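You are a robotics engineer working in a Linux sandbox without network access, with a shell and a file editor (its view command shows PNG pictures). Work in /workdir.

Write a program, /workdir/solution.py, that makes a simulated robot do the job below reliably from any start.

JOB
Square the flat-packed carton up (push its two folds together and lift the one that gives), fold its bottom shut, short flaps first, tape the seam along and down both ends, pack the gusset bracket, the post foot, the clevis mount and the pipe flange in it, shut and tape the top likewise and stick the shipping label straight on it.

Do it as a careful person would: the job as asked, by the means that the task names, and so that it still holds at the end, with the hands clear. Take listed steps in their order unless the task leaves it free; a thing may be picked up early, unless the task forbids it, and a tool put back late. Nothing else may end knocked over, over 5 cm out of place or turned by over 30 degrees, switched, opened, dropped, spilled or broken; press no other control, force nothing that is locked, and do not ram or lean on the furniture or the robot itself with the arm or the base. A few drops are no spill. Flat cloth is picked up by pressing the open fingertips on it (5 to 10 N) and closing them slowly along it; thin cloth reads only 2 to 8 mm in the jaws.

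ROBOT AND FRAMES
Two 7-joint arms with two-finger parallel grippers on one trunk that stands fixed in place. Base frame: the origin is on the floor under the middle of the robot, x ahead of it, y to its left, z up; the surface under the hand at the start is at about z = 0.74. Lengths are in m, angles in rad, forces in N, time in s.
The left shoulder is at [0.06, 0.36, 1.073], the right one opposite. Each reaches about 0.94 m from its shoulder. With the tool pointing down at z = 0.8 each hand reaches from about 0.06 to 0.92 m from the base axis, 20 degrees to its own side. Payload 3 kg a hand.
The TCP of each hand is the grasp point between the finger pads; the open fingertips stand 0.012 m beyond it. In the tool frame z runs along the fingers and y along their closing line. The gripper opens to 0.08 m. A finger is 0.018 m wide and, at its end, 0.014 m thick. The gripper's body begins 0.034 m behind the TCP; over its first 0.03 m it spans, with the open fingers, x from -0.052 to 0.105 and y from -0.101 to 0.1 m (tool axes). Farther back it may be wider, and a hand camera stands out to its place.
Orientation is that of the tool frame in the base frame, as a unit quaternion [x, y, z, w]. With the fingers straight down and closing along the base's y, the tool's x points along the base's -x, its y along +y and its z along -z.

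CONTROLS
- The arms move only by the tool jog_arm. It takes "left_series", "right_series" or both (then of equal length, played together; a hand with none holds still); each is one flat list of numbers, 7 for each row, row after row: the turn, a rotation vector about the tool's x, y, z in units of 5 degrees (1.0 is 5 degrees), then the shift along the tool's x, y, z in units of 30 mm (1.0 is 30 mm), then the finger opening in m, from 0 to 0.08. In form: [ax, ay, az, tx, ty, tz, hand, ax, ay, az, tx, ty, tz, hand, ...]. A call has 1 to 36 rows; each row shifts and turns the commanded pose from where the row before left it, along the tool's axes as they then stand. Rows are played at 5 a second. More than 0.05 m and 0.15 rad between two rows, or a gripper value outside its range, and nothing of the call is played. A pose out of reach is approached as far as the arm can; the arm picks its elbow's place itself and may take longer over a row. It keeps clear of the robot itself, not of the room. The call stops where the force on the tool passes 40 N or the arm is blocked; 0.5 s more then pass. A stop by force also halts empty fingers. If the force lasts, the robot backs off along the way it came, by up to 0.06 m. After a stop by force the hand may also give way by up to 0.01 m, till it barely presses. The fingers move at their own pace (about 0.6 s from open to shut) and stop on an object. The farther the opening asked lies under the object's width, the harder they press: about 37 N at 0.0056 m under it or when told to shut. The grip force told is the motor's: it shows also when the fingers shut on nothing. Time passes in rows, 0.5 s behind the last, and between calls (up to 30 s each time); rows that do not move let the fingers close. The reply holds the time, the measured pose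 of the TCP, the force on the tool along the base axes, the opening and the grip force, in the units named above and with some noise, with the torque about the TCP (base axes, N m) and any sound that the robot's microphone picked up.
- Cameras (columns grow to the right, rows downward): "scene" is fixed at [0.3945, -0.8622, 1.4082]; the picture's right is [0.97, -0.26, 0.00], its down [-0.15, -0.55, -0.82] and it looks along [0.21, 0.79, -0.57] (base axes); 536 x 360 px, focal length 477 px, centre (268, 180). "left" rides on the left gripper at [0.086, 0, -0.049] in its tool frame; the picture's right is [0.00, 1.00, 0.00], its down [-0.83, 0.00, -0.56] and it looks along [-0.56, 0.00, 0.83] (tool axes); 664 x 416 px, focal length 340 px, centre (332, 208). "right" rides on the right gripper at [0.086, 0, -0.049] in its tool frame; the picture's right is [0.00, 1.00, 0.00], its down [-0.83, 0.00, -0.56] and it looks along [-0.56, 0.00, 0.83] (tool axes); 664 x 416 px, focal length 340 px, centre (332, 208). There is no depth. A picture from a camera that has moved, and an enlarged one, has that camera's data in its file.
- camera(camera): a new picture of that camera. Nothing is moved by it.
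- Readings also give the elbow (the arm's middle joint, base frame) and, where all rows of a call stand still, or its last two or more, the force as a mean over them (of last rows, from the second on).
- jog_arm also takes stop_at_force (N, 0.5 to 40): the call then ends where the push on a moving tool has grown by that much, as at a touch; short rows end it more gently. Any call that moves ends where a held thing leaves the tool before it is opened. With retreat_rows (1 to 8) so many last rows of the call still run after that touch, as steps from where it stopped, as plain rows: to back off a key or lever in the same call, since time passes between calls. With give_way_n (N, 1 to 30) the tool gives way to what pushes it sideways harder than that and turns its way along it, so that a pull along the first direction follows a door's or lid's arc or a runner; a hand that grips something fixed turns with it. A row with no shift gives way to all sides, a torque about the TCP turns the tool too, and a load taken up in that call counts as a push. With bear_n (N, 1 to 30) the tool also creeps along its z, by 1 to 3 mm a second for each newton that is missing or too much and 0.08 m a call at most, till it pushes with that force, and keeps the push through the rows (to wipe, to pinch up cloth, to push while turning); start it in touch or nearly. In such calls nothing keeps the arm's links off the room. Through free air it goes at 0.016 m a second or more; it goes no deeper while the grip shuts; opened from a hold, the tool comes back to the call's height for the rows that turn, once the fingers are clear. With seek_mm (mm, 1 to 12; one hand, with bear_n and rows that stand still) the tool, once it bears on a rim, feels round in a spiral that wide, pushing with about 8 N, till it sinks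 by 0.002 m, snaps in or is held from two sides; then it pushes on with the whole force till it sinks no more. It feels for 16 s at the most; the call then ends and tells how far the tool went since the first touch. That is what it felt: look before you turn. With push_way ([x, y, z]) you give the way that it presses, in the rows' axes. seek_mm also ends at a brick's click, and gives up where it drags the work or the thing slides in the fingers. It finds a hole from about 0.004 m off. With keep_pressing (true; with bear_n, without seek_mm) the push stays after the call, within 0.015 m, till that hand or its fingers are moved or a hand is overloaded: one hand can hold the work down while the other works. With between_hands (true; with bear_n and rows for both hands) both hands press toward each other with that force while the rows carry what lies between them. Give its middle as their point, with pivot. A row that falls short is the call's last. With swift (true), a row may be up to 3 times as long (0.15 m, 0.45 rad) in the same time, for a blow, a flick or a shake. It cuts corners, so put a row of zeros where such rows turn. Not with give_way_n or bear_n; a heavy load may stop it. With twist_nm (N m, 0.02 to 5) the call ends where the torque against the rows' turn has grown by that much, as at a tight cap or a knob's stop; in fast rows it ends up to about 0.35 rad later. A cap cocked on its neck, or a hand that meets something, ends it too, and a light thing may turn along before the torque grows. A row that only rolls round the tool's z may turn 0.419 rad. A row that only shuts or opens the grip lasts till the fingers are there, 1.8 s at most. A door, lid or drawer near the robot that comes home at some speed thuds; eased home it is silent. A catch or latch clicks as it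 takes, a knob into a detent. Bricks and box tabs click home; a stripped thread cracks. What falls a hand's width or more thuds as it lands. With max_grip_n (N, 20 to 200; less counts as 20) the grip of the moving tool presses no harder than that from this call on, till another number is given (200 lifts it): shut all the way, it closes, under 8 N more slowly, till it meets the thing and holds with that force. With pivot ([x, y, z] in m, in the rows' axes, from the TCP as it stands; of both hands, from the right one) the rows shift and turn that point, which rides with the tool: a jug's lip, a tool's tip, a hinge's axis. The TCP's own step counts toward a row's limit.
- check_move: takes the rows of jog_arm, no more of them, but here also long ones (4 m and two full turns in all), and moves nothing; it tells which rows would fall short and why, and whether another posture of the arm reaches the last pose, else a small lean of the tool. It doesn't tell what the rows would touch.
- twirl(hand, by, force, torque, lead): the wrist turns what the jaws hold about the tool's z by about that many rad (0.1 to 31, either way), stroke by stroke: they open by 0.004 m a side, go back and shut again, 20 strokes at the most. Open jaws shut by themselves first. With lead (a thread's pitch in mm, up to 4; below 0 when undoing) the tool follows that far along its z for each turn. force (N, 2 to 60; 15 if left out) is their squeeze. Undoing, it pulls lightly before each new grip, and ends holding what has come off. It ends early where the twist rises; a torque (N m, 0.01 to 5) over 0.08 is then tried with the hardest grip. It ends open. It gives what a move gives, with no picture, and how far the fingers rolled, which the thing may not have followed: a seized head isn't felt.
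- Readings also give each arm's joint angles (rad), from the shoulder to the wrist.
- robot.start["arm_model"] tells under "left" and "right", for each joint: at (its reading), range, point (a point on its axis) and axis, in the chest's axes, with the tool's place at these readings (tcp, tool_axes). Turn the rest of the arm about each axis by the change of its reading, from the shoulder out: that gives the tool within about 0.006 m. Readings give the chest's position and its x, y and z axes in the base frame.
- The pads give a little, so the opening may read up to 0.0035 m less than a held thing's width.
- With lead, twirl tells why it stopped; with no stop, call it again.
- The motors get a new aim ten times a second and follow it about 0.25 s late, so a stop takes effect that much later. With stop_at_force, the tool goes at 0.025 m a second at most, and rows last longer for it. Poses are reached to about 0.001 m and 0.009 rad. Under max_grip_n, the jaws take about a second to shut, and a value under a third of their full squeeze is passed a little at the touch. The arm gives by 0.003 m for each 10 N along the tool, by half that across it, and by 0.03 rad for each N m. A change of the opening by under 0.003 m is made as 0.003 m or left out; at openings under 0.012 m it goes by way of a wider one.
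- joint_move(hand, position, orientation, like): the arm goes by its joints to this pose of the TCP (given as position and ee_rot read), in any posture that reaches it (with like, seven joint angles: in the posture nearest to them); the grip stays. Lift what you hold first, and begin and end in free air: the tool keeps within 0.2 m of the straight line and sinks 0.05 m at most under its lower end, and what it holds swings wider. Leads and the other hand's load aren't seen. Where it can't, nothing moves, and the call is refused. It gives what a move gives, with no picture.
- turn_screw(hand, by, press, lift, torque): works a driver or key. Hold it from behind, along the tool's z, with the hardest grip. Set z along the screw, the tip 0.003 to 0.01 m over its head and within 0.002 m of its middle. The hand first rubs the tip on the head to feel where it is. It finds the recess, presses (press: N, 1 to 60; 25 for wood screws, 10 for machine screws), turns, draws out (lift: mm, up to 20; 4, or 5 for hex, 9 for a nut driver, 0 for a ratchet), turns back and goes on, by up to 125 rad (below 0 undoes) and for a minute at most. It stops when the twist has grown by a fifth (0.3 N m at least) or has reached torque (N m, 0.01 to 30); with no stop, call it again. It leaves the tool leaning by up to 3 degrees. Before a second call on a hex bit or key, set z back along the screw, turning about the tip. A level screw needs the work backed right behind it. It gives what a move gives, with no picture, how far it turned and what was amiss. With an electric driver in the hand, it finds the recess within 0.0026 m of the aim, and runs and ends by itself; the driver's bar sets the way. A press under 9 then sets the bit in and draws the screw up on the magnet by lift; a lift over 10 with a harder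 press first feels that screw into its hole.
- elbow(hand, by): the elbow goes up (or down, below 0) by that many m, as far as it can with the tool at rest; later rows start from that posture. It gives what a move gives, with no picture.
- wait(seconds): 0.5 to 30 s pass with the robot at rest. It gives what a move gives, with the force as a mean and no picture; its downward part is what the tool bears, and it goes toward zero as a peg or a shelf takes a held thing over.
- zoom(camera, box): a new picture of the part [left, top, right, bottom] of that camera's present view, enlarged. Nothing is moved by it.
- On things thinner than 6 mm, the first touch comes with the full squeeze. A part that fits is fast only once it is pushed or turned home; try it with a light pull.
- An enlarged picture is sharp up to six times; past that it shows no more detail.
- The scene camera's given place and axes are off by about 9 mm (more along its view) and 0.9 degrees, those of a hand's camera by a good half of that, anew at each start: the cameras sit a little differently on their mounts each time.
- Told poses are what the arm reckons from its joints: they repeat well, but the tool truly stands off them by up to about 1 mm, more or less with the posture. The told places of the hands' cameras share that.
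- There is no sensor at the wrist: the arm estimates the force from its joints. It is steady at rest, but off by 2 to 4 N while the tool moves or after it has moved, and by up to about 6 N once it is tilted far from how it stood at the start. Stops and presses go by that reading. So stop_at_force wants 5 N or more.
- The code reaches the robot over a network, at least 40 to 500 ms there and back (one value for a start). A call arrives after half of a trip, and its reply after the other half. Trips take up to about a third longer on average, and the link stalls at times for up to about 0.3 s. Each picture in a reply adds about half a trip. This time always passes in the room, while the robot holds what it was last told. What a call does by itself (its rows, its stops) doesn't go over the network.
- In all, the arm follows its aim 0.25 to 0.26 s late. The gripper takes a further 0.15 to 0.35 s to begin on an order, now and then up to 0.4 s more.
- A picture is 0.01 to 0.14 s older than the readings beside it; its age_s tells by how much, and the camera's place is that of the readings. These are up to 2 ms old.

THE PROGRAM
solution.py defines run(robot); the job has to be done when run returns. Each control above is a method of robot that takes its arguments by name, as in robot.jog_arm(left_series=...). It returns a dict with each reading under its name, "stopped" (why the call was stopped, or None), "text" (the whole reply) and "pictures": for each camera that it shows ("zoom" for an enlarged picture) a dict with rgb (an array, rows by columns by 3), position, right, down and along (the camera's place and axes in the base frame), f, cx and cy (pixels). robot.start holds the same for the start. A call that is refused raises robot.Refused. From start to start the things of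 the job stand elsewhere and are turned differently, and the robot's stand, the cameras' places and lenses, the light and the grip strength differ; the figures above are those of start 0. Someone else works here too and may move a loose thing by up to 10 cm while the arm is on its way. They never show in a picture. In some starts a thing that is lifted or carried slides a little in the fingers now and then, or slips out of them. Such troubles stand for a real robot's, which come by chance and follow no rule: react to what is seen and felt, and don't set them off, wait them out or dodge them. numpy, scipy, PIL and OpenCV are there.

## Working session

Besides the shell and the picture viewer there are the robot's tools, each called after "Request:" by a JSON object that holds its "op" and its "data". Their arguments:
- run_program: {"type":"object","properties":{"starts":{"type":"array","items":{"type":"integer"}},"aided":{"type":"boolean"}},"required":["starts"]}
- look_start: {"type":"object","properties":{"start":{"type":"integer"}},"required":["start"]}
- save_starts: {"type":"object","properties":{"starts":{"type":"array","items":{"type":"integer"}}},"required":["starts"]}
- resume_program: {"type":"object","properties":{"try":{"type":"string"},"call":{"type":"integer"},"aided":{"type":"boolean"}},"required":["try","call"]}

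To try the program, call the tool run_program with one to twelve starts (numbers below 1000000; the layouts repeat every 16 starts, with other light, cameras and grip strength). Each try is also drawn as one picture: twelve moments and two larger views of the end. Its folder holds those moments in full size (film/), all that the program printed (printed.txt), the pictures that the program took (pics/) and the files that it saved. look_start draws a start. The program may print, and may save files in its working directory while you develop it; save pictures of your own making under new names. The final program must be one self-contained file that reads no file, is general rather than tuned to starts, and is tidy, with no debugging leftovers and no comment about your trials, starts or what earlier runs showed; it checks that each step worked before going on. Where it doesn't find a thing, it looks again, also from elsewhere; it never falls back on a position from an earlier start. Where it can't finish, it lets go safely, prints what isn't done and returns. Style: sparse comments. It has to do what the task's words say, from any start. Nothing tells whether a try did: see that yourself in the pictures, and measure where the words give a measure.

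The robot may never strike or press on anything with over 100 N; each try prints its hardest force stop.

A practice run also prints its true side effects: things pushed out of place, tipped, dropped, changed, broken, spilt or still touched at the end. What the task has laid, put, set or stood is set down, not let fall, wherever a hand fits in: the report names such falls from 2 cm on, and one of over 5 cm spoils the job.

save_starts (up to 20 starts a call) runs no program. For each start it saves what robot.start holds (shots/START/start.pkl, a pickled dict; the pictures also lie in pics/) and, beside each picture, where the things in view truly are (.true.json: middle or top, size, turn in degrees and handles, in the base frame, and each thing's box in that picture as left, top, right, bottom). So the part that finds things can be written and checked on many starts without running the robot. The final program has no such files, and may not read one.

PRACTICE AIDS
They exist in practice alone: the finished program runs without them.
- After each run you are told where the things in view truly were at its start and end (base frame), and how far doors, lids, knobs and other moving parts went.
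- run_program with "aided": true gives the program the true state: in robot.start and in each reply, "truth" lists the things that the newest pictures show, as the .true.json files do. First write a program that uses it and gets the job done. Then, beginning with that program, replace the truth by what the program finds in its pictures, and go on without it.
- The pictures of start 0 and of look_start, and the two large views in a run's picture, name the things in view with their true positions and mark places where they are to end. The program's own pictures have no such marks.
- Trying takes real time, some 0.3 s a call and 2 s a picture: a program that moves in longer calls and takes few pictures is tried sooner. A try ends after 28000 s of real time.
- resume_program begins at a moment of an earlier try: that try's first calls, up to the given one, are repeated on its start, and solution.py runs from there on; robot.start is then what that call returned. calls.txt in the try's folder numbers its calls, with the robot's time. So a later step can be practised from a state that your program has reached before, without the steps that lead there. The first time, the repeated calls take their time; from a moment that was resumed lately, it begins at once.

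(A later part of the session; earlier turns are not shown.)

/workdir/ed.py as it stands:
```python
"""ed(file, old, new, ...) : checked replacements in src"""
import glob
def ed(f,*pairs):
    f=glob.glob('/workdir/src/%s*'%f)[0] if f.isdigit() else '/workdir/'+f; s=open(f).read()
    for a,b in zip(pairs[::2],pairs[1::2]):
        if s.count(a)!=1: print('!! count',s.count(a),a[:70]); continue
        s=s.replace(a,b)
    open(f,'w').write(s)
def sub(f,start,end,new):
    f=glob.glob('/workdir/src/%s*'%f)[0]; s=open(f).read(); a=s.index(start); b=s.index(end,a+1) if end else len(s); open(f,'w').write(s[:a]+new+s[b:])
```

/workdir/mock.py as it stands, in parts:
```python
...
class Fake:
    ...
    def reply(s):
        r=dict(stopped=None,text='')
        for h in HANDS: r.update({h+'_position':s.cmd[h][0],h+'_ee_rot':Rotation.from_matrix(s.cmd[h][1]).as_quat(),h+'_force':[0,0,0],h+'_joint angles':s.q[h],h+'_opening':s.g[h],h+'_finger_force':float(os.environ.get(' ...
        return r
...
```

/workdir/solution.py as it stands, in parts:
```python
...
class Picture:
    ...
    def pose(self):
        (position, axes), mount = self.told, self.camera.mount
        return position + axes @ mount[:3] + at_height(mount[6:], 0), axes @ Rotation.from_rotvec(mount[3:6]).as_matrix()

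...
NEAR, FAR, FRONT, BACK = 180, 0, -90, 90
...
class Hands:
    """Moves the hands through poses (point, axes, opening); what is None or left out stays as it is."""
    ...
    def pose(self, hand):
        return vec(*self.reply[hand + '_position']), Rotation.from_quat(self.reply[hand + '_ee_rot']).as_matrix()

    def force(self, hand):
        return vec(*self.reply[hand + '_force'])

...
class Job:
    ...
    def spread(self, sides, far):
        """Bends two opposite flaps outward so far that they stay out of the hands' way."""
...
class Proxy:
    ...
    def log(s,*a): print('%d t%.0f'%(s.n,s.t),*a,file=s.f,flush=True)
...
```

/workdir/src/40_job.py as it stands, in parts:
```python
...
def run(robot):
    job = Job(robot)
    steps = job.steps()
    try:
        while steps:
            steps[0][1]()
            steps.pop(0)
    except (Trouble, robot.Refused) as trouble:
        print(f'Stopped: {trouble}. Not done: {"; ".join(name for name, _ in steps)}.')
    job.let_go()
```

```bash
cd /workdir && cat dev.py | head -120; cat lg.sh; ls runs | tail -20
```

```text
# ================= development harness (not part of the final program)
import pickle,zlib,base64,traceback,time as _time
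np.set_printoptions(suppress=True,linewidth=200)
class Proxy:
    def __init__(s,r): s.r=r; s.start=r.start; s.Refused=r.Refused; s.n=0; s.t=r.start['time']; s.truth={}; s.f=open('log.txt','w'); s.states={}; s.shots=[]; s.pic=0
    def log(s,*a): print('%d t%.0f'%(s.n,s.t),*a,file=s.f,flush=True)
    def __getattr__(s,k):
        def call(**kw):
            s.n+=1; r=getattr(s.r,k)(**kw); s.t=r.get('time',s.t)
            if r.get('truth') and k in('camera','zoom'):
                for t in r['truth']: s.truth[t['name'].replace('flat-packed carton','C').strip()]=dict(t,n=s.n)
            if k in('camera','zoom'):
                p=r['pictures'][kw['camera'] if k=='camera' else 'zoom']; f=sys._getframe(); w=[]
                while f: w+=[f.f_code.co_name] if f.f_code.co_name in vars(Job) else []; f=f.f_back
                s.shots.append(dict(n=s.n,cam=kw['camera'],where=w,pic={a:(np.array(v) if a!='rgb' else cv2.imencode('.png',v)[1]) for a,v in p.items()},truth=r.get('truth'),aim=dict(s.job.hands.aim),box=s.job.box and (s.job.box.turns,*s.job.box.values())))
            for l in r['text'].split('\n'):
                if not l.startswith(('left_','right_','time','chest')) and 'joints allow' not in l and not('as much as was asked' in l and sys._getframe(3).f_code.co_name in('set_down','stand_up','put_gun_back')) and 'stops so far' not in l and k not in('camera','zoom') and l.strip(): s.log('  >',re.sub(r'the force on the tool |; the commanded pose.*|\(the readings.*?\)|, approached as far as the arm can| by as much as was asked|\(1 is at the shoulder\)','',l)[:150])
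            if k=='jog_arm' and SPY:
                T={t['name']:t for c in SPY for t in s.r.camera(camera=c)['truth']}; b=s.job.box; M=rot(Z,b.yaw).T; p=vec(*r['right_position']); R=Rotation.from_quat(r['right_ee_rot']).as_matrix(); g=T.get('red tape gun'); c=T.get('flat-packed carton')
                s.log('SPY','L' if 'left_series' in kw else 'R',(M@(p+R@vec(-.175,-.033,0)-b.at(0,0))*1000).round(),g and (R.T@(vec(*g['centre'])-p)*1000).round(),c and (c['centre'],c['yaw']),(M@r['right_force']).round(),(R.T@r['right_moment']).round(2))
            if k=='jog_arm':
                F=[np.linalg.norm(r[h+'_force']) for h in HANDS]; f=sys._getframe()
                while f.f_back and f.f_code.co_name not in vars(Job): f=f.f_back
                for h in HANDS:
                    q=vec(*r[h+'_joint angles'])
                    if h+'_series' in kw and abs(q[:,None]-s.job.hands.arms[h].limits).min()<.06: s.log('  Q',f.f_code.co_name,h,q.round(2))
                if f.f_code.co_name=='run_tape' and 'right_series' in kw and TAPE_LOG:
                    g=sys._getframe()
                    while g.f_back is not f: g=g.f_back
                    b=s.job.box; M=rot(Z,b.yaw).T; p=vec(*r['right_position'])+Rotation.from_quat(r['right_ee_rot']).as_matrix()@f.f_locals['roller']
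                    if g.f_code.co_name!='roll' or TAPE_LOG>1: s.log('  T',g.f_code.co_name,(M@(p-b.at(0,0))*1000).round().astype(int),'shift',(M@f.f_locals['shift']*1000).round().astype(int),'F',(M@r['right_force']).round().astype(int),(M@r['left_force']).round().astype(int),'open %.1f'%(r['right_opening']*1000))
                if 'left_series' in kw and r['left_elbow'][1]>.40: s.log('  E',f.f_code.co_name,np.round(r['left_elbow'],2),np.round(r['left_joint angles'],1))
                if max(F)>FORCE_LOG: s.log('  F',f.f_code.co_name,f.f_lineno,*[np.round(r[h+'_force']).astype(int) for h in HANDS])
            return r
        return call
import sys
SPY=[]; FORCE_LOG=17; TAPE_LOG=1
def carton_truth(t):
    if 'C' not in t: return ''
    s='C%s y%.0f t%s '%(np.round(t['C']['centre'],3),t['C']['yaw'],t['C']['tilt'])
    for n in sorted(t):
        if 'now' in t[n] and t[n]['n']>=t['C']['n']-3 and abs(t[n]['now'])>1.5: s+=''.join(w[0] if w!='bottom' else 'B' for w in n.split()[1:3])+':%.0f '%t[n]['now']
    return s
def rel(P,h,name):
    t=P.truth.get(name); p,R=P.job.hands.pose(h)
    return t and ((R.T@(vec(*t['centre'])-p)*1000).round(),t['yaw'],t.get('tilt'),P.n-t['n'])
def watch(name):
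    f=getattr(Job,name)
    def g(job,*a,**k):
        P=job.hands.robot
        if not name.startswith(('look','follow','metal','draw')):
            P.log(name,*[x if not isinstance(x,tuple) else np.round(x,3) for x in a if isinstance(x,(str,int,tuple)) and name not in('put_gun_back','run_tape')][:2]); h=job.hands; r=h.robot; h.robot=None; reply=h.reply; h.reply={k:v for k,v in reply.items() if k not in('pictures','arm_model','truth')}
            P.states[P.n]=name,zlib.compress(pickle.dumps(plain(job))); h.robot=r; h.reply=reply
        try:
            v=f(job,*a,**k)
            if name=='metal_inside': P.log(' inside',round(float(v),3))
            if name=='raise_gun':
                d=rel(P,'right','red tape gun'); P.log(' droop',round(v,1),d and (d[0],round(heading((-d[0][0],d[0][2])),1),d[-1]),'grip',job.hands.reply['right_finger_force'])
            return v
        except Trouble as t: P.log('!!',name,t); raise
        finally:
            if name in('look_at_box','follow_box') and job.box: P.log(name,job.box.turns,job.box.values()[:2].round(4),job.box.values()[2:].round().astype(int),LAST,'|',carton_truth(P.truth))
            if name=='look_at_lying': P.log(name,job.lying.round(3),LAST,'|',carton_truth(P.truth))
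            if name in('survey','look_for_parts'): P.log(name,job.edge,{n[:4]:(p[:2].round(3).tolist(),n in P.truth and ((p[:2]-P.truth[n]['centre'][:2])*1000).round().tolist()) for n,p in job.parts.items()})
            if name=='take_part': P.log(' took',a[0],'opening',job.hands.opening('left'),LAST,rel(P,'left',a[0]))
    g.__name__=name; setattr(Job,name,g)
def plain(o):
    if type(o).__name__ in('Job','Hands','Arm','Camera','Box','Kind'): return ('OBJ',type(o).__name__,plain(vars(o)))
    return {k:plain(v) for k,v in o.items()} if isinstance(o,dict) else o
def alive(o):
    if isinstance(o,tuple) and len(o)==3 and isinstance(o[0],str) and o[0]=='OBJ':
        x=object.__new__(globals()[o[1]]); x.__dict__=alive(o[2]); o[1]=='Camera' and setattr(x,'mount',np.r_[x.mount,0,0][:8]); return x
    return {k:alive(v) for k,v in o.items()} if isinstance(o,dict) else o
LAST=[0]; _fit=fit
def fit(*a,**k):
    r=_fit(*a,**k); LAST[0]=round(float(r[1]),2); return r
for _n in 'survey look_for_parts look_at_box look_at_lying follow_box take_part park tug draw shift_box slide_flat unfold stand_up shear spread fold_short_flaps shut_and_tape take_gun raise_gun run_tape put_gun_back quarter_turn pack_part metal_inside take_label lay_label'.split()+WATCH:
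    if hasattr(Job,_n): watch(_n)
def run(robot):
    P=Proxy(robot)
    if RESUME:
        n,blob=min(RESUME,key=lambda r:abs(r[0]-robot.start['time']))[1:]; job=alive(pickle.loads(zlib.decompress(base64.b64decode(blob)))); job.hands.robot=P; P.n=n
    else: job=Job(P)
    P.job=job
    try:
        try: main(job,P); P.log('DONE')
        except (Trouble,robot.Refused) as t: print('Stopped',t); P.log('STOPPED',t)
        job.hands.withdraw()
    except Exception: print(traceback.format_exc()[-700:]); P.log(traceback.format_exc()[-900:])
    finally: pickle.dump(P.states,open('states.pkl','wb')); pickle.dump(dict(shots=P.shots,cameras=plain(job.hands.cameras)),open('shots.pkl','wb'))
#!/bin/bash
# lg.sh run [regex] : troubles and ends of a batch
for d in /workdir/runs/$1*; do echo "== ${d##*/}"; grep -E "${2:-leant|!!|STOPPED|DONE|Error|limit|reach|blocked|thud|  Q |  E |droop|  F |left the|slid }" $d/log.txt | cut -c1-${W:-170} | head -${N:-14}; grep -vE "^Stopped" $d/printed.txt | cut -c1-120 | head -5; done
082_start49
083_start49
084_start49
085_start49
086_start49
087_start49
088_start160
088_start161
088_start162
088_start163
088_start164
088_start165
088_start166
088_start167
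088_start172
088_start173
088_start174
088_start175
089_start173
090_start173
```

```bash
cd /workdir && for d in runs/088_start16[0-3] runs/088_start17[2-5]; do echo == $d; grep "look_at_box 2" $d/log.txt | cut -c1-150; done
```

```text
== runs/088_start160
315 t633 look_at_box 2 [ 0.5668 -0.1782] [-27  94   2   1   1   1] [0.7] | 
330 t667 look_at_box 2 [ 0.5661 -0.1753] [-27  94   1   0 -67 -69] [0.88] | 
344 t691 look_at_box 2 [ 0.566  -0.1809] [-30  93 -67 -72 -67 -69] [0.86] | 
431 t828 look_at_box 2 [ 0.5645 -0.1829] [-29  94 -66 -71 -67 -69] [0.88] | 
446 t856 look_at_box 2 [ 0.5637 -0.1824] [-31  94  61  61 -67 -69] [0.87] | 
511 t1002 look_at_box 2 [ 0.5635 -0.184 ] [-30  95  87  88  92  86] [0.86] | 
547 t1082 look_at_box 2 [ 0.5618 -0.1822] [-30  95  87  88  87  94] [0.77] | 
== runs/088_start161
253 t538 look_at_box 2 [ 0.5658 -0.1585] [-27  94   1   0   1   0] [0.67] | 
268 t574 look_at_box 2 [ 0.565  -0.1571] [-27  94   1   0 -69 -68] [0.8] | 
282 t599 look_at_box 2 [ 0.5693 -0.1586] [-29  93 -67 -72 -69 -68] [0.8] | 
386 t784 look_at_box 2 [ 0.5692 -0.1563] [-30  93 -67 -72 -69 -68] [0.81] | 
400 t812 look_at_box 2 [ 0.5689 -0.1553] [-31  94  61  61 -69 -68] [0.8] | 
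437 t894 look_at_box 2 [ 0.5664 -0.1557] [-31  94  90  91  36  37] [0.85] | 
456 t926 look_at_box 2 [ 0.5662 -0.155 ] [-31  94  90  91  36  37] [0.81] | 
521 t1074 look_at_box 2 [ 0.5672 -0.1565] [-30  95  87  88  92  86] [0.8] | 
556 t1156 look_at_box 2 [ 0.5668 -0.1564] [-30  95  89  88  90  90] [0.76] | 
== runs/088_start162
314 t605 look_at_box 2 [ 0.6254 -0.1499] [-26  94   1  -1   1   1] [0.72] | 
329 t632 look_at_box 2 [ 0.6277 -0.1439] [-26  94   2   0 -66 -72] [0.88] | 
343 t657 look_at_box 2 [ 0.6303 -0.1429] [-29  93 -69 -70 -66 -72] [0.92] | 
430 t794 look_at_box 2 [ 0.6302 -0.1428] [-29  93 -69 -70 -66 -72] [0.9] | 
444 t821 look_at_box 2 [ 0.6297 -0.1425] [-30  94  61  61 -66 -72] [0.89] | 
511 t969 look_at_box 2 [ 0.6302 -0.144 ] [-29  95  90  90  92  92] [0.83] | 
546 t1052 look_at_box 2 [ 0.6307 -0.1441] [-29  95  90  90  90  94] [0.75] | 
== runs/088_start163
348 t631 look_at_box 2 [ 0.5859 -0.1783] [-27  94   1   0   2   1] [0.73] | 
363 t657 look_at_box 2 [ 0.5842 -0.1767] [-27  94   1   0 -68 -69] [0.87] | 
377 t679 look_at_box 2 [ 0.5904 -0.1777] [-30  93 -65 -72 -67 -69] [0.9] | 
464 t803 look_at_box 2 [ 0.5897 -0.179 ] [-29  93 -65 -72 -67 -69] [0.91] | 
478 t830 look_at_box 2 [ 0.5896 -0.1778] [-30  94  64  61 -67 -69] [0.92] | 
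542 t968 look_at_box 2 [ 0.5905 -0.1789] [-30  94  90  90  91  93] [0.86] | 
577 t1040 look_at_box 2 [ 0.59   -0.1792] [-30  94  89  90  91  93] [0.8] | 
== runs/088_start172
285 t551 look_at_box 2 [ 0.555  -0.1363] [-26  94   1   1   2   1] [0.75] | 
300 t584 look_at_box 2 [ 0.553  -0.1361] [-26  94   1   1 -69 -68] [0.85] | 
314 t608 look_at_box 2 [ 0.5551 -0.1361] [-29  93 -68 -71 -69 -68] [0.84] | 
401 t739 look_at_box 2 [ 0.5552 -0.1344] [-29  93 -68 -72 -69 -68] [0.86] | 
415 t766 look_at_box 2 [ 0.5542 -0.134 ] [-30  94  61  61 -69 -68] [0.86] | 
480 t911 look_at_box 2 [ 0.5557 -0.1341] [-29  95  90  91  87  87] [0.88] | 
515 t986 look_at_box 2 [ 0.556  -0.1338] [-30  95  90  91  86  88] [0.79] | 
== runs/088_start173
315 t592 look_at_box 2 [ 0.5661 -0.1784] [-26  94   1  -1   1   1] [0.72] | 
336 t628 look_at_box 2 [ 0.5041 -0.1294] [-21  93   0   0 -19 -19] [0.86] | 
350 t652 look_at_box 2 [ 0.5039 -0.1274] [-21  94   0   0 -67 -69] [0.86] | 
364 t682 look_at_box 2 [ 0.5073 -0.1349] [-24  93 -65 -71 -67 -69] [0.93] | 
== runs/088_start174
329 t684 look_at_box 2 [ 0.5562 -0.1781] [-26  94   1   1   1   1] [0.87] | 
344 t718 look_at_box 2 [ 0.5554 -0.1762] [-26  94   1   0 -68 -69] [0.85] | 
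358 t744 look_at_box 2 [ 0.5545 -0.1824] [-29  93 -68 -71 -68 -69] [0.85] | 
488 t973 look_at_box 2 [ 0.5225 -0.2423] [-28  93 -68 -71 -68 -69] [0.71] | 
523 t1040 look_at_box 2 [ 0.5474 -0.1949] [-29  93 -69 -71 -68 -69] [0.8] | 
553 t1087 look_at_box 2 [ 0.5475 -0.1944] [-29  93 -69 -71 -68 -69] [0.84] | 
568 t1116 look_at_box 2 [ 0.5465 -0.1937] [-30  94  61  61 -67 -70] [0.86] | 
634 t1270 look_at_box 2 [ 0.5455 -0.194 ] [-30  94  90  90  91  86] [0.87] | 
670 t1355 look_at_box 2 [ 0.5457 -0.1935] [-30  94  90  91  91  89] [0.8] | 
== runs/088_start175
343 t717 look_at_box 2 [ 0.5669 -0.1781] [-27  94   1   1   0   1] [0.7] | 
358 t752 look_at_box 2 [ 0.5656 -0.1772] [-28  94   2  -1 -69 -68] [0.8] | 
372 t777 look_at_box 2 [ 0.5714 -0.1785] [-30  93 -66 -73 -68 -68] [0.85] | 
459 t925 look_at_box 2 [ 0.5713 -0.1764] [-31  93 -66 -73 -68 -68] [0.84] | 
473 t953 look_at_box 2 [ 0.5709 -0.1765] [-32  94  50  48 -68 -69] [0.84] | 
537 t1104 look_at_box 2 [ 0.5713 -0.1773] [-31  95  87  87  86  88] [0.85] | 
572 t1191 look_at_box 2 [ 0.5714 -0.177 ] [-31  95  87  88  91  89] [0.79] | 
```

```bash
cd /workdir && awk '$1>=313 && $1<=338' runs/088_start173/log.txt | cut -c1-220; sed -n '316,332p' runs/088_start173/calls.txt | cut -c1-200; grep -n "look_at_box 2" runs/090_start173/log.txt | cut -c1-140
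```

```text
315 t592 look_at_box 2 [ 0.5661 -0.1784] [-26  94   1  -1   1   1] [0.72] | 
315 t592 spread [ 90 -90] 135
321 t606   > stopped in row 5 (left hand): passed its limit at 40 N 
321 t606 !! spread stopped in row 5 (left hand): the force on the tool passed its limit at 40 N (the readings are from after the stop); the commanded pose is now the measured one
336 t628 look_at_box 2 [ 0.5041 -0.1294] [-21  93   0   0 -19 -19] [0.86] | 
336 t628 spread [ 90 -90] 135
316 594.3 s jog_arm
317 596.5 s joint_move
318 601.6 s joint_move
319 603.1 s jog_arm
320 604.5 s jog_arm
321 606.0 s jog_arm
322 607.9 s jog_arm
323 614.4 s joint_move
324 615.8 s jog_arm
325 615.9 s camera
326 618.2 s joint_move
327 619.5 s jog_arm
328 619.6 s camera
329 619.8 s camera
330 625.1 s joint_move
331 626.1 s jog_arm
332 626.2 s camera
2:381 t717 look_at_box 2 [ 0.5806 -0.1666] [-33  93 -68 -70 -17 -68] [0.82] | C[ 0.541 -0.233  0.792] y147 t90 bB:90 bt:-68 bw:93 ft:-68 lt:
28:468 t845 look_at_box 2 [ 0.5792 -0.1698] [-33  93 -68 -70 -15 -68] [0.76] | C[ 0.539 -0.236  0.793] y147 t90 bt:-68 bw:93 ft:-68 lt:-70 l
30:482 t872 look_at_box 2 [ 0.6303 -0.1768] [-32  93 -68 -70 -67 -69] [0.74] | C[ 0.593 -0.244  0.793] y149 t90 bt:-68 bw:93 ft:-68 lt:-70 r
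32:496 t900 look_at_box 2 [ 0.5822 -0.1742] [-33  93 -68 -70 -67 -69] [0.85] | C[ 0.543 -0.24   0.793] y147 t90 bt:-68 bw:93 ft:-68 lt:-70 l
34:511 t926 look_at_box 2 [ 0.582  -0.1737] [-34  94  61  61 -67 -69] [0.86] | C[ 0.542 -0.239  0.793] y146 t90 bt:-68 bw:93 ft:-68 lt:55 lw
60:576 t1065 look_at_box 2 [ 0.5826 -0.176 ] [-33  95  90  90  92  89] [0.87] | C[ 0.543 -0.242  0.792] y147 t90 bt:90 bw:93 ft:90 lt:90 lw:
64:611 t1139 look_at_box 2 [ 0.5825 -0.1755] [-33  95  89  90  91  91] [0.81] | C[ 0.543 -0.242  0.792] y147 t90 bt:90 bw:93 ft:90 lt:90 lw:
```

```bash
cd /workdir && cat build.py && cat > tmp/t173.txt <<'E'
FORCE=[]
import builtins
h=job.hands
def tr(tag):
    T={t['name']:t for t in P.r.camera(camera='scene')['truth']}; c=T.get('flat-packed carton')
    P.log(tag,c and (c['centre'],c['yaw']),{n[:12]:round(t['now']) for n,t in T.items() if 'now' in t and 'top' in n},np.round(h.force('left')),np.round(h.force('right')),np.round(h.pose('left')[0],3),np.round(h.reply['left_joint angles'],2),np.round(h.reply['left_elbow'],2))
    return T
T=tr('start'); P.log({n:(t.get('centre'),t.get('size')) for n,t in T.items() if 'carton' not in n})
play=Hands.play
def pl(s,*a):
    try: return play(s,*a)
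    finally: tr('jog')
Hands.play=pl
job.spread((BACK,FRONT),135)
E
./build.py -r 088_start173:315 "$(cat tmp/t173.txt)" && tail -c 600 solution.py
```

```text
#!/usr/bin/env python3
"""build.py final | build.py [-r try:call,...] [-w names] ['code using job,P']"""
import sys,glob,pickle,base64,re
src=''.join(open(f).read() for f in sorted(glob.glob('/workdir/src/*.py'))); a=sys.argv[1:]
if a!=['final']:
    R=[]; W=[]
    while a and a[0] in('-r','-w'):
        if a[0]=='-w': W=a[1].split(',')
        else:
            for x in a[1].split(','):
                t,n=x.split(':'); d=glob.glob('/workdir/runs/%s*'%t)[0]; name,b=pickle.load(open(d+'/states.pkl','rb'))[int(n)]
                tm=float(re.search(r'^%s t(\d+) '%n,open(d+'/log.txt').read(),re.M)[1]); R.append((tm,int(n),base64.b64encode(b).decode())); print(d,name,tm)
        a=a[2:]
    code=a[0] if a else 'for name,step in job.steps(): step()'
    src+='\nRESUME=%r\nWATCH=%r\n'%(R,W)+open('/workdir/dev.py').read()+'def main(job,P):\n'+''.join('    '+l+'\n' for l in code.split('\n'))
compile(src,'solution.py','exec'); open('/workdir/solution.py','w').write(src); print(len(src))
/workdir/runs/088_start173 spread 592.0
112526
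='scene')['truth']}; c=T.get('flat-packed carton')
        P.log(tag,c and (c['centre'],c['yaw']),{n[:12]:round(t['now']) for n,t in T.items() if 'now' in t and 'top' in n},np.round(h.force('left')),np.round(h.force('right')),np.round(h.pose('left')[0],3),np.round(h.reply['left_joint angles'],2),np.round(h.reply['left_elbow'],2))
        return T
    T=tr('start'); P.log({n:(t.get('centre'),t.get('size')) for n,t in T.items() if 'carton' not in n})
    play=Hands.play
    def pl(s,*a):
        try: return play(s,*a)
        finally: tr('jog')
    Hands.play=pl
    job.spread((BACK,FRONT),135)
```

Request:
{"op": "resume_program", "data": {"try": "088_start173", "call": 315, "aided": true}}

```text
start 173: the program ran to its end; ended at 612 s after 15 calls; force stops 0; side effects: none; picture: runs/091_start173/film.png
truly, at the start (base frame, m): flat-packed carton middle [0.64, -0.142, 0.742], turned -92.0 degrees; gusset bracket middle [0.519, 0.063, 0.759], turned 74.0 degrees; flat-packed carton inside top [0.595, -0.141, 0.818], turned -92.0 degrees; post foot middle [0.494, 0.157, 0.759], turned -26.0 degrees; clevis mount middle [0.639, 0.051, 0.759], turned -105.0 degrees; pipe flange middle [0.604, 0.198, 0.758], turned -120.0 degrees; shipping label middle [0.755, 0.089, 0.815], turned -94.0 degrees; flat-packed carton back wall middle [0.633, -0.292, 0.751], turned to 178.0 degrees (shut 90.0, open 0.0); flat-packed carton back bottom flap middle [0.545, -0.288, 0.751], turned to 0.0 degrees (shut 90.0, open 0.0); flat-packed carton back top flap middle [0.722, -0.296, 0.751], turned to 0.0 degrees (shut 90.0, open 0.0); small crate middle [0.66, 0.38, 0.777], turned 1.0 degrees; label feeder middle [0.781, 0.087, 0.777], turned -94.0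 degrees; red tape gun middle [0.661, -0.513, 0.769], turned 3.0 degrees; flat-packed carton front bottom flap middle [0.551, -0.139, 0.742], turned to 0.0 degrees (shut 90.0, open 0.0); flat-packed carton left bottom flap middle [0.556, -0.109, 0.748], turned to 0.0 degrees (shut 90.0, open 0.0); flat-packed carton left wall middle [0.641, -0.112, 0.748], turned to 2.0 degrees (shut 90.0, open 0.0)
truly, at the end (base frame, m): flat-packed carton middle [0.533, -0.251, 0.792], turned 154.0 degrees; gusset bracket middle [0.453, 0.091, 0.759], turned 46.0 degrees; post foot middle [0.494, 0.157, 0.759], turned -26.0 degrees; clevis mount middle [0.614, 0.106, 0.759], turned -135.0 degrees; pipe flange middle [0.604, 0.198, 0.758], turned -120.0 degrees; shipping label middle [0.755, 0.089, 0.815], turned -94.0 degrees; flat-packed carton back top flap middle [0.608, -0.078, 0.857], turned to -68.2 degrees (shut 90.0, open 0.0); flat-packed carton front top flap middle [0.517, -0.283, 0.856], turned to -69.3 degrees (shut 90.0, open 0.0); flat-packed carton left top flap middle [0.66, -0.226, 0.877], turned to -0.9 degrees (shut 90.0, open 0.0); flat-packed carton right top flap middle [0.467, -0.135, 0.877], turned to 1.2 degrees (shut 90.0, open 0.0); flat-packed carton back wall middle [0.593, -0.109, 0.793], turned to 92.6 degrees (shut 90.0, open 0.0); label feeder middle [0.781, 0.087, 0.777], turned -94.0 degrees; red tape gun middle [0.662, -0.512, 0.769], turned 2.0 degrees; flat-packed carton left wall middle [0.659, -0.226, 0.792], turned to 87.4 degrees (shut 90.0, open 0.0); flat-packed carton right wall middle [0.467, -0.134, 0.792], turned to 87.4 degrees (shut 90.0, open 0.0); flat-packed carton front bottom flap middle [0.549, -0.216, 0.742], turned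 to 90.0 degrees (shut 90.0, open 0.0)
truly, parts that move: flat-packed carton back wall turns from 90 (shut) to 0 (open) degrees: 178 at the start, 92.6 to 178 on the way, 92.6 at the end; flat-packed carton back bottom flap turns from 90 (shut) to 0 (open) degrees: 0 at the start, 0 to 89.9 on the way, 89.9 at the end; flat-packed carton back top flap turns from 90 (shut) to 0 (open) degrees: 0 at the start, -132.8 to 1.4 on the way, -68.2 at the end; flat-packed carton front bottom flap turns from 90 (shut) to 0 (open) degrees: 0 at the start, 0 to 90 on the way, 90 at the end; flat-packed carton left bottom flap turns from 90 (shut) to 0 (open) degrees: 0 at the start, 0 to 89.7 on the way, 89.7 at the end; flat-packed carton left wall turns from 90 (shut) to 0 (open) degrees: 2 at the start, 2 to 87.4 on the way, 87.4 at the end; flat-packed carton right top flap turns from 90 (shut) to 0 (open) degrees: 1.3 at the start, 1.2 to 1.3 on the way, 1.2 at the end; flat-packed carton front top flap turns from 90 (shut) to 0 (open) degrees: 0.1 at the start, -135.2 to 0.1 on the way, -69.3 at the end
```

```bash
cd /workdir && cut -c1-330 runs/091_start173/log.txt; ls runs/088_start173; cat runs/088_start173/report* 2>/dev/null | head
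```

```text
315 t592 start ([0.535, -0.248, 0.792], 154.0) {'flat-packed ': -1} [-0.  1. -1.] [ 1. -1. -1.] [0.504 0.034 1.13 ] [ 0.42 -0.07  0.19  2.02  0.09  1.12 -0.66] [0.11 0.32 1.39]
315 t592 {'clevis mount': ([0.614, 0.106, 0.759], [0.064, 0.044, 0.038]), 'pipe flange': ([0.604, 0.198, 0.758], [0.054, 0.054, 0.036]), 'shipping label': ([0.755, 0.089, 0.815], [0.076, 0.114, 0.0]), 'red tape gun': ([0.662, -0.512, 0.769], [0.307, 0.125, 0.058])}
315 t592 spread [ 90 -90] 135
316 t593 jog ([0.535, -0.248, 0.792], 154.0) {'flat-packed ': -1} [-0.  0. -0.] [ 1. -1. -1.] [0.504 0.04  1.13 ] [ 0.41 -0.08  0.18  2.03  0.09  1.12 -0.68] [0.1  0.32 1.4 ]
319 t602 jog ([0.535, -0.248, 0.792], 154.0) {'flat-packed ': 1} [-1. -0. -1.] [ 2. -0. -2.] [ 0.59  -0.13   0.996] [ 0.61  0.58  0.11  1.46  0.18  1.06 -1.4 ] [0.25 0.21 1.29]
320 t604 jog ([0.535, -0.248, 0.792], 154.0) {'flat-packed ': 1} [1. 0. 0.] [ 1.  1. -2.] [ 0.592 -0.126  0.904] [ 0.6   0.69  0.12  1.53  0.18  0.88 -1.44] [0.27 0.2  1.26]
321 t607 jog ([0.533, -0.25, 0.792], 154.0) {'flat-packed ': 1} [ 0. -0.  6.] [ 0. -1.  4.] [ 0.622 -0.065  0.819] [ 0.52  0.79  0.1   1.58  0.22  0.75 -1.58] [0.3  0.21 1.24]
322 t610 jog ([0.533, -0.251, 0.792], 154.0) {'flat-packed ': 1} [-0.  1.  0.] [ 2.  0. -2.] [ 0.606 -0.096  0.995] [ 0.58  0.55  0.08  1.5   0.2   1.05 -1.47] [0.25 0.22 1.3 ]
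322 t610 DONE
323 t612 jog ([0.533, -0.251, 0.792], 154.0) {'flat-packed ': 1} [ 0.  1. -1.] [ 1.  0. -1.] [0.606 0.04  1.   ] [ 0.43  0.32  0.05  1.84  0.25  0.99 -1.68] [0.22 0.28 1.35]
calls.txt
film
film.png
log.txt
pics
printed.txt
shots.pkl
solution.py
states.pkl
```

```bash
cd /workdir && python3 - <<'E'
exec(open('ed.py').read())
ed('40',"    except (Trouble, robot.Refused) as trouble:\n        print(f'Stopped","    except Exception as trouble:\n        print(f'Stopped")
E
./build.py
```

```text
102349
```

Request:
{"op": "run_program", "data": {"starts": [168,169,170,171,176,177,178,179,180,181,182,183]}}

```text
start 168: the program ran to its end; ended at 953 s after 499 calls; force stops 0; side effects: none; picture: runs/092_start168/film.png
truly, at the start (base frame, m): flat-packed carton middle [0.679, -0.186, 0.742], turned -74.0 degrees; gusset bracket middle [0.573, 0.014, 0.759], turned -21.0 degrees; flat-packed carton inside top [0.636, -0.198, 0.818], turned -74.0 degrees; post foot middle [0.592, 0.158, 0.759], turned 40.0 degrees; clevis mount middle [0.666, -0.028, 0.759], turned -165.0 degrees; pipe flange middle [0.695, 0.098, 0.758], turned 47.0 degrees; shipping label middle [0.843, 0.016, 0.815], turned -68.0 degrees; flat-packed carton left bottom flap middle [0.589, -0.18, 0.748], turned to 0.0 degrees (shut 90.0, open 0.0); flat-packed carton front bottom flap middle [0.594, -0.21, 0.742], turned to 0.0 degrees (shut 90.0, open 0.0); small crate middle [0.76, 0.33, 0.777], turned 1.0 degrees; flat-packed carton back bottom flap middle [0.634, -0.354, 0.751], turned to 0.0 degrees (shut 90.0, open 0.0); flat-packed carton left wall middle [0.671, -0.157, 0.748], turned to 2.0 degrees (shut 90.0, open 0.0); flat-packed carton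 right bottom flap middle [0.646, -0.382, 0.744], turned to -0.0 degrees (shut 90.0, open 0.0); label feeder middle [0.867, 0.026, 0.777], turned -68.0 degrees; flat-packed carton back wall middle [0.72, -0.33, 0.751], turned to 178.0 degrees (shut 90.0, open 0.0); flat-packed carton right wall middle [0.728, -0.36, 0.744], turned to 2.0 degrees (shut 90.0, open 0.0)
truly, at the end (base frame, m): flat-packed carton middle [0.556, -0.247, 0.792], turned 151.0 degrees; shipping label middle [0.606, -0.146, 0.845], turned -120.0 degrees; red tape gun middle [0.693, -0.547, 0.769], turned 22.0 degrees; flat-packed carton right top flap middle [0.532, -0.143, 0.839], turned to 89.8 degrees (shut 90.0, open 0.0); flat-packed carton back top flap middle [0.607, -0.143, 0.843], turned to 90.2 degrees (shut 90.0, open 0.0); flat-packed carton right wall middle [0.498, -0.126, 0.792], turned to 87.4 degrees (shut 90.0, open 0.0); flat-packed carton back wall middle [0.625, -0.11, 0.792], turned to 92.6 degrees (shut 90.0, open 0.0); flat-packed carton front top flap middle [0.575, -0.214, 0.843], turned to 90.2 degrees (shut 90.0, open 0.0); flat-packed carton left top flap middle [0.65, -0.213, 0.839], turned to 89.8 degrees (shut 90.0, open 0.0); flat-packed carton left wall middle [0.684, -0.23, 0.792], turned to 87.4 degrees (shut 90.0, open 0.0); small crate middle [0.78, -0.815, 0.777], turned -2.0 degrees
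truly, parts that move: flat-packed carton left bottom flap turns from 90 (shut) to 0 (open) degrees: 0 at the start, -9.6 to 117 on the way, 89.7 at the end; flat-packed carton front bottom flap turns from 90 (shut) to 0 (open) degrees: 0 at the start, -110.3 to 90.2 on the way, 90 at the end; flat-packed carton back bottom flap turns from 90 (shut) to 0 (open) degrees: 0 at the start, -103.8 to 90.3 on the way, 90 at the end; flat-packed carton left wall turns from 90 (shut) to 0 (open) degrees: 2 at the start, 2 to 135 on the way, 87.4 at the end; flat-packed carton right bottom flap turns from 90 (shut) to 0 (open) degrees: -0 at the start, -9.6 to 123 on the way, 89.7 at the end; flat-packed carton back wall turns from 90 (shut) to 0 (open) degrees: 178 at the start, 45 to 178 on the way, 92.6 at the end; flat-packed carton right wall turns from 90 (shut) to 0 (open) degrees: 2 at the start, 2 to 135 on the way, 87.4 at the end; flat-packed carton left top flap turns from 90 (shut) to 0 (open) degrees: 0 at the start, -140.9 to 121.1 on the way, 89.8 at the end

start 169: the program ran to its end; ended at 997 s after 550 calls; force stops 0; side effects: none; picture: runs/092_start169/film.png
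truly, at the start (base frame, m): flat-packed carton middle [0.634, -0.175, 0.742], turned -89.0 degrees; gusset bracket middle [0.526, 0.013, 0.759], turned -77.0 degrees; flat-packed carton inside top [0.59, -0.176, 0.818], turned -89.0 degrees; post foot middle [0.535, 0.144, 0.759], turned -133.0 degrees; clevis mount middle [0.638, 0.041, 0.759], turned -62.0 degrees; pipe flange middle [0.647, 0.166, 0.758], turned 52.0 degrees; shipping label middle [0.77, 0.074, 0.815], turned -108.0 degrees; flat-packed carton back wall middle [0.637, -0.325, 0.751], turned to 178.0 degrees (shut 90.0, open 0.0); flat-packed carton back bottom flap middle [0.549, -0.326, 0.751], turned to 0.0 degrees (shut 90.0, open 0.0); flat-packed carton right wall middle [0.638, -0.355, 0.744], turned to 2.0 degrees (shut 90.0, open 0.0); flat-packed carton back top flap middle [0.726, -0.323, 0.751], turned to 0.0 degrees (shut 90.0, open 0.0); flat-packed carton front bottom flap middle [0.545, -0.177, 0.742], turned to 0.0 degrees (shut 90.0, open 0.0); flat-packed carton left wall middle [0.633, -0.145, 0.748], turned to 2.0 degrees (shut 90.0, open 0.0); flat-packed carton left bottom flap middle [0.549, -0.146, 0.748], turned to 0.0 degrees (shut 90.0, open 0.0); flat-packed carton front top flap middle [0.723, -0.173, 0.742], turned to 0.0 degrees (shut 90.0, open 0.0); flat-packed carton left top flap middle [0.718, -0.143, 0.748], turned to 0.0 degrees (shut 90.0, open 0.0)
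truly, at the end (base frame, m): flat-packed carton middle [0.543, -0.244, 0.792], turned 151.0 degrees; shipping label middle [0.596, -0.147, 0.845], turned -120.0 degrees; red tape gun middle [0.757, -0.593, 0.769], turned -6.0 degrees; flat-packed carton right top flap middle [0.518, -0.141, 0.839], turned to 89.9 degrees (shut 90.0, open 0.0); small crate middle [0.73, -0.815, 0.777], turned -2.0 degrees; flat-packed carton back top flap middle [0.593, -0.14, 0.843], turned to 90.2 degrees (shut 90.0, open 0.0); flat-packed carton right wall middle [0.484, -0.124, 0.792], turned to 87.4 degrees (shut 90.0, open 0.0); flat-packed carton back wall middle [0.612, -0.107, 0.792], turned to 92.6 degrees (shut 90.0, open 0.0); flat-packed carton front top flap middle [0.562, -0.211, 0.843], turned to 90.2 degrees (shut 90.0, open 0.0); flat-packed carton left top flap middle [0.637, -0.21, 0.839], turned to 89.9 degrees (shut 90.0, open 0.0); flat-packed carton left wall middle [0.671, -0.227, 0.792], turned to 87.4 degrees (shut 90.0, open 0.0); leaflet middle [0.933, -0.287, 0.873], turned -91.0 degrees; bench bin middle [1.04, -0.61, 0.782], turned -93.0 degrees
truly, parts that move: flat-packed carton back wall turns from 90 (shut) to 0 (open) degrees: 178 at the start, 45 to 178 on the way, 92.6 at the end; flat-packed carton back bottom flap turns from 90 (shut) to 0 (open) degrees: 0 at the start, -106.3 to 90.3 on the way, 90 at the end; flat-packed carton right wall turns from 90 (shut) to 0 (open) degrees: 2 at the start, 2 to 135 on the way, 87.4 at the end; flat-packed carton back top flap turns from 90 (shut) to 0 (open) degrees: 0 at the start, -136.5 to 90.3 on the way, 90.2 at the end; flat-packed carton front bottom flap turns from 90 (shut) to 0 (open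) degrees: 0 at the start, -109.5 to 90.3 on the way, 90 at the end; flat-packed carton left wall turns from 90 (shut) to 0 (open) degrees: 2 at the start, 2 to 135 on the way, 87.4 at the end; flat-packed carton left bottom flap turns from 90 (shut) to 0 (open) degrees: 0 at the start, -9.7 to 120.7 on the way, 89.7 at the end; flat-packed carton front top flap turns from 90 (shut) to 0 (open) degrees: 0 at the start, -131.6 to 90.3 on the way, 90.2 at the end

start 170: the program ran to its end; ended at 1174 s after 566 calls; force stops 0; side effects: none; picture: runs/092_start170/film.png
truly, at the start (base frame, m): flat-packed carton middle [0.64, -0.175, 0.742], turned -90.0 degrees; gusset bracket middle [0.517, 0.029, 0.759], turned -105.0 degrees; flat-packed carton inside top [0.595, -0.175, 0.818], turned -90.0 degrees; post foot middle [0.511, 0.21, 0.759], turned -106.0 degrees; clevis mount middle [0.642, 0.018, 0.759], turned -134.0 degrees; pipe flange middle [0.655, 0.166, 0.758], turned 30.0 degrees; shipping label middle [0.75, 0.06, 0.815], turned -90.0 degrees; flat-packed carton left bottom flap middle [0.555, -0.145, 0.748], turned to 0.0 degrees (shut 90.0, open 0.0); flat-packed carton front bottom flap middle [0.551, -0.175, 0.742], turned to 0.0 degrees (shut 90.0, open 0.0); flat-packed carton left wall middle [0.64, -0.145, 0.748], turned to 2.0 degrees (shut 90.0, open 0.0); flat-packed carton back bottom flap middle [0.551, -0.325, 0.751], turned to 0.0 degrees (shut 90.0, open 0.0); small crate middle [0.71, 0.33, 0.777], turned 1.0 degrees; label feeder middle [0.776, 0.06, 0.777], turned -90.0 degrees; flat-packed carton back wall middle [0.64, -0.325, 0.751], turned to 178.0 degrees (shut 90.0, open 0.0); flat-packed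 carton right wall middle [0.64, -0.355, 0.744], turned to 2.0 degrees (shut 90.0, open 0.0); flat-packed carton left top flap middle [0.725, -0.145, 0.748], turned to 0.0 degrees (shut 90.0, open 0.0)
truly, at the end (base frame, m): flat-packed carton middle [0.545, -0.246, 0.792], turned 151.0 degrees; shipping label middle [0.596, -0.147, 0.845], turned -119.0 degrees; red tape gun middle [0.666, -0.572, 0.769], turned 5.0 degrees; flat-packed carton right top flap middle [0.519, -0.142, 0.839], turned to 89.8 degrees (shut 90.0, open 0.0); flat-packed carton back top flap middle [0.594, -0.141, 0.843], turned to 90.1 degrees (shut 90.0, open 0.0); flat-packed carton right wall middle [0.485, -0.125, 0.792], turned to 87.4 degrees (shut 90.0, open 0.0); small crate middle [0.73, -0.815, 0.777], turned -2.0 degrees; flat-packed carton back wall middle [0.613, -0.108, 0.792], turned to 92.6 degrees (shut 90.0, open 0.0); flat-packed carton front top flap middle [0.563, -0.212, 0.843], turned to 90.1 degrees (shut 90.0, open 0.0); flat-packed carton left top flap middle [0.638, -0.211, 0.839], turned to 89.8 degrees (shut 90.0, open 0.0); flat-packed carton left wall middle [0.672, -0.228, 0.792], turned to 87.4 degrees (shut 90.0, open 0.0); label feeder middle [0.776, 0.06, 0.777], turned -90.0 degrees
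truly, parts that move: flat-packed carton left bottom flap turns from 90 (shut) to 0 (open) degrees: 0 at the start, -9.6 to 119.3 on the way, 89.7 at the end; flat-packed carton front bottom flap turns from 90 (shut) to 0 (open) degrees: 0 at the start, -108.4 to 90.3 on the way, 90 at the end; flat-packed carton left wall turns from 90 (shut) to 0 (open) degrees: 2 at the start, 2 to 135 on the way, 87.4 at the end; flat-packed carton back bottom flap turns from 90 (shut) to 0 (open) degrees: 0 at the start, -106 to 90.3 on the way, 90 at the end; flat-packed carton back wall turns from 90 (shut) to 0 (open) degrees: 178 at the start, 45 to 178 on the way, 92.6 at the end; flat-packed carton right wall turns from 90 (shut) to 0 (open) degrees: 2 at the start, 2 to 135 on the way, 87.4 at the end; flat-packed carton left top flap turns from 90 (shut) to 0 (open) degrees: 0 at the start, -137.6 to 120.5 on the way, 89.8 at the end; flat-packed carton front top flap turns from 90 (shut) to 0 (open) degrees: 0 at the start, -133.4 to 90.3 on the way, 90.1 at the end
Trying again: what was held has left the fingers

start 171: the program ran to its end; ended at 980 s after 511 calls; force stops 0; side effects: none; picture: runs/092_start171/film.png
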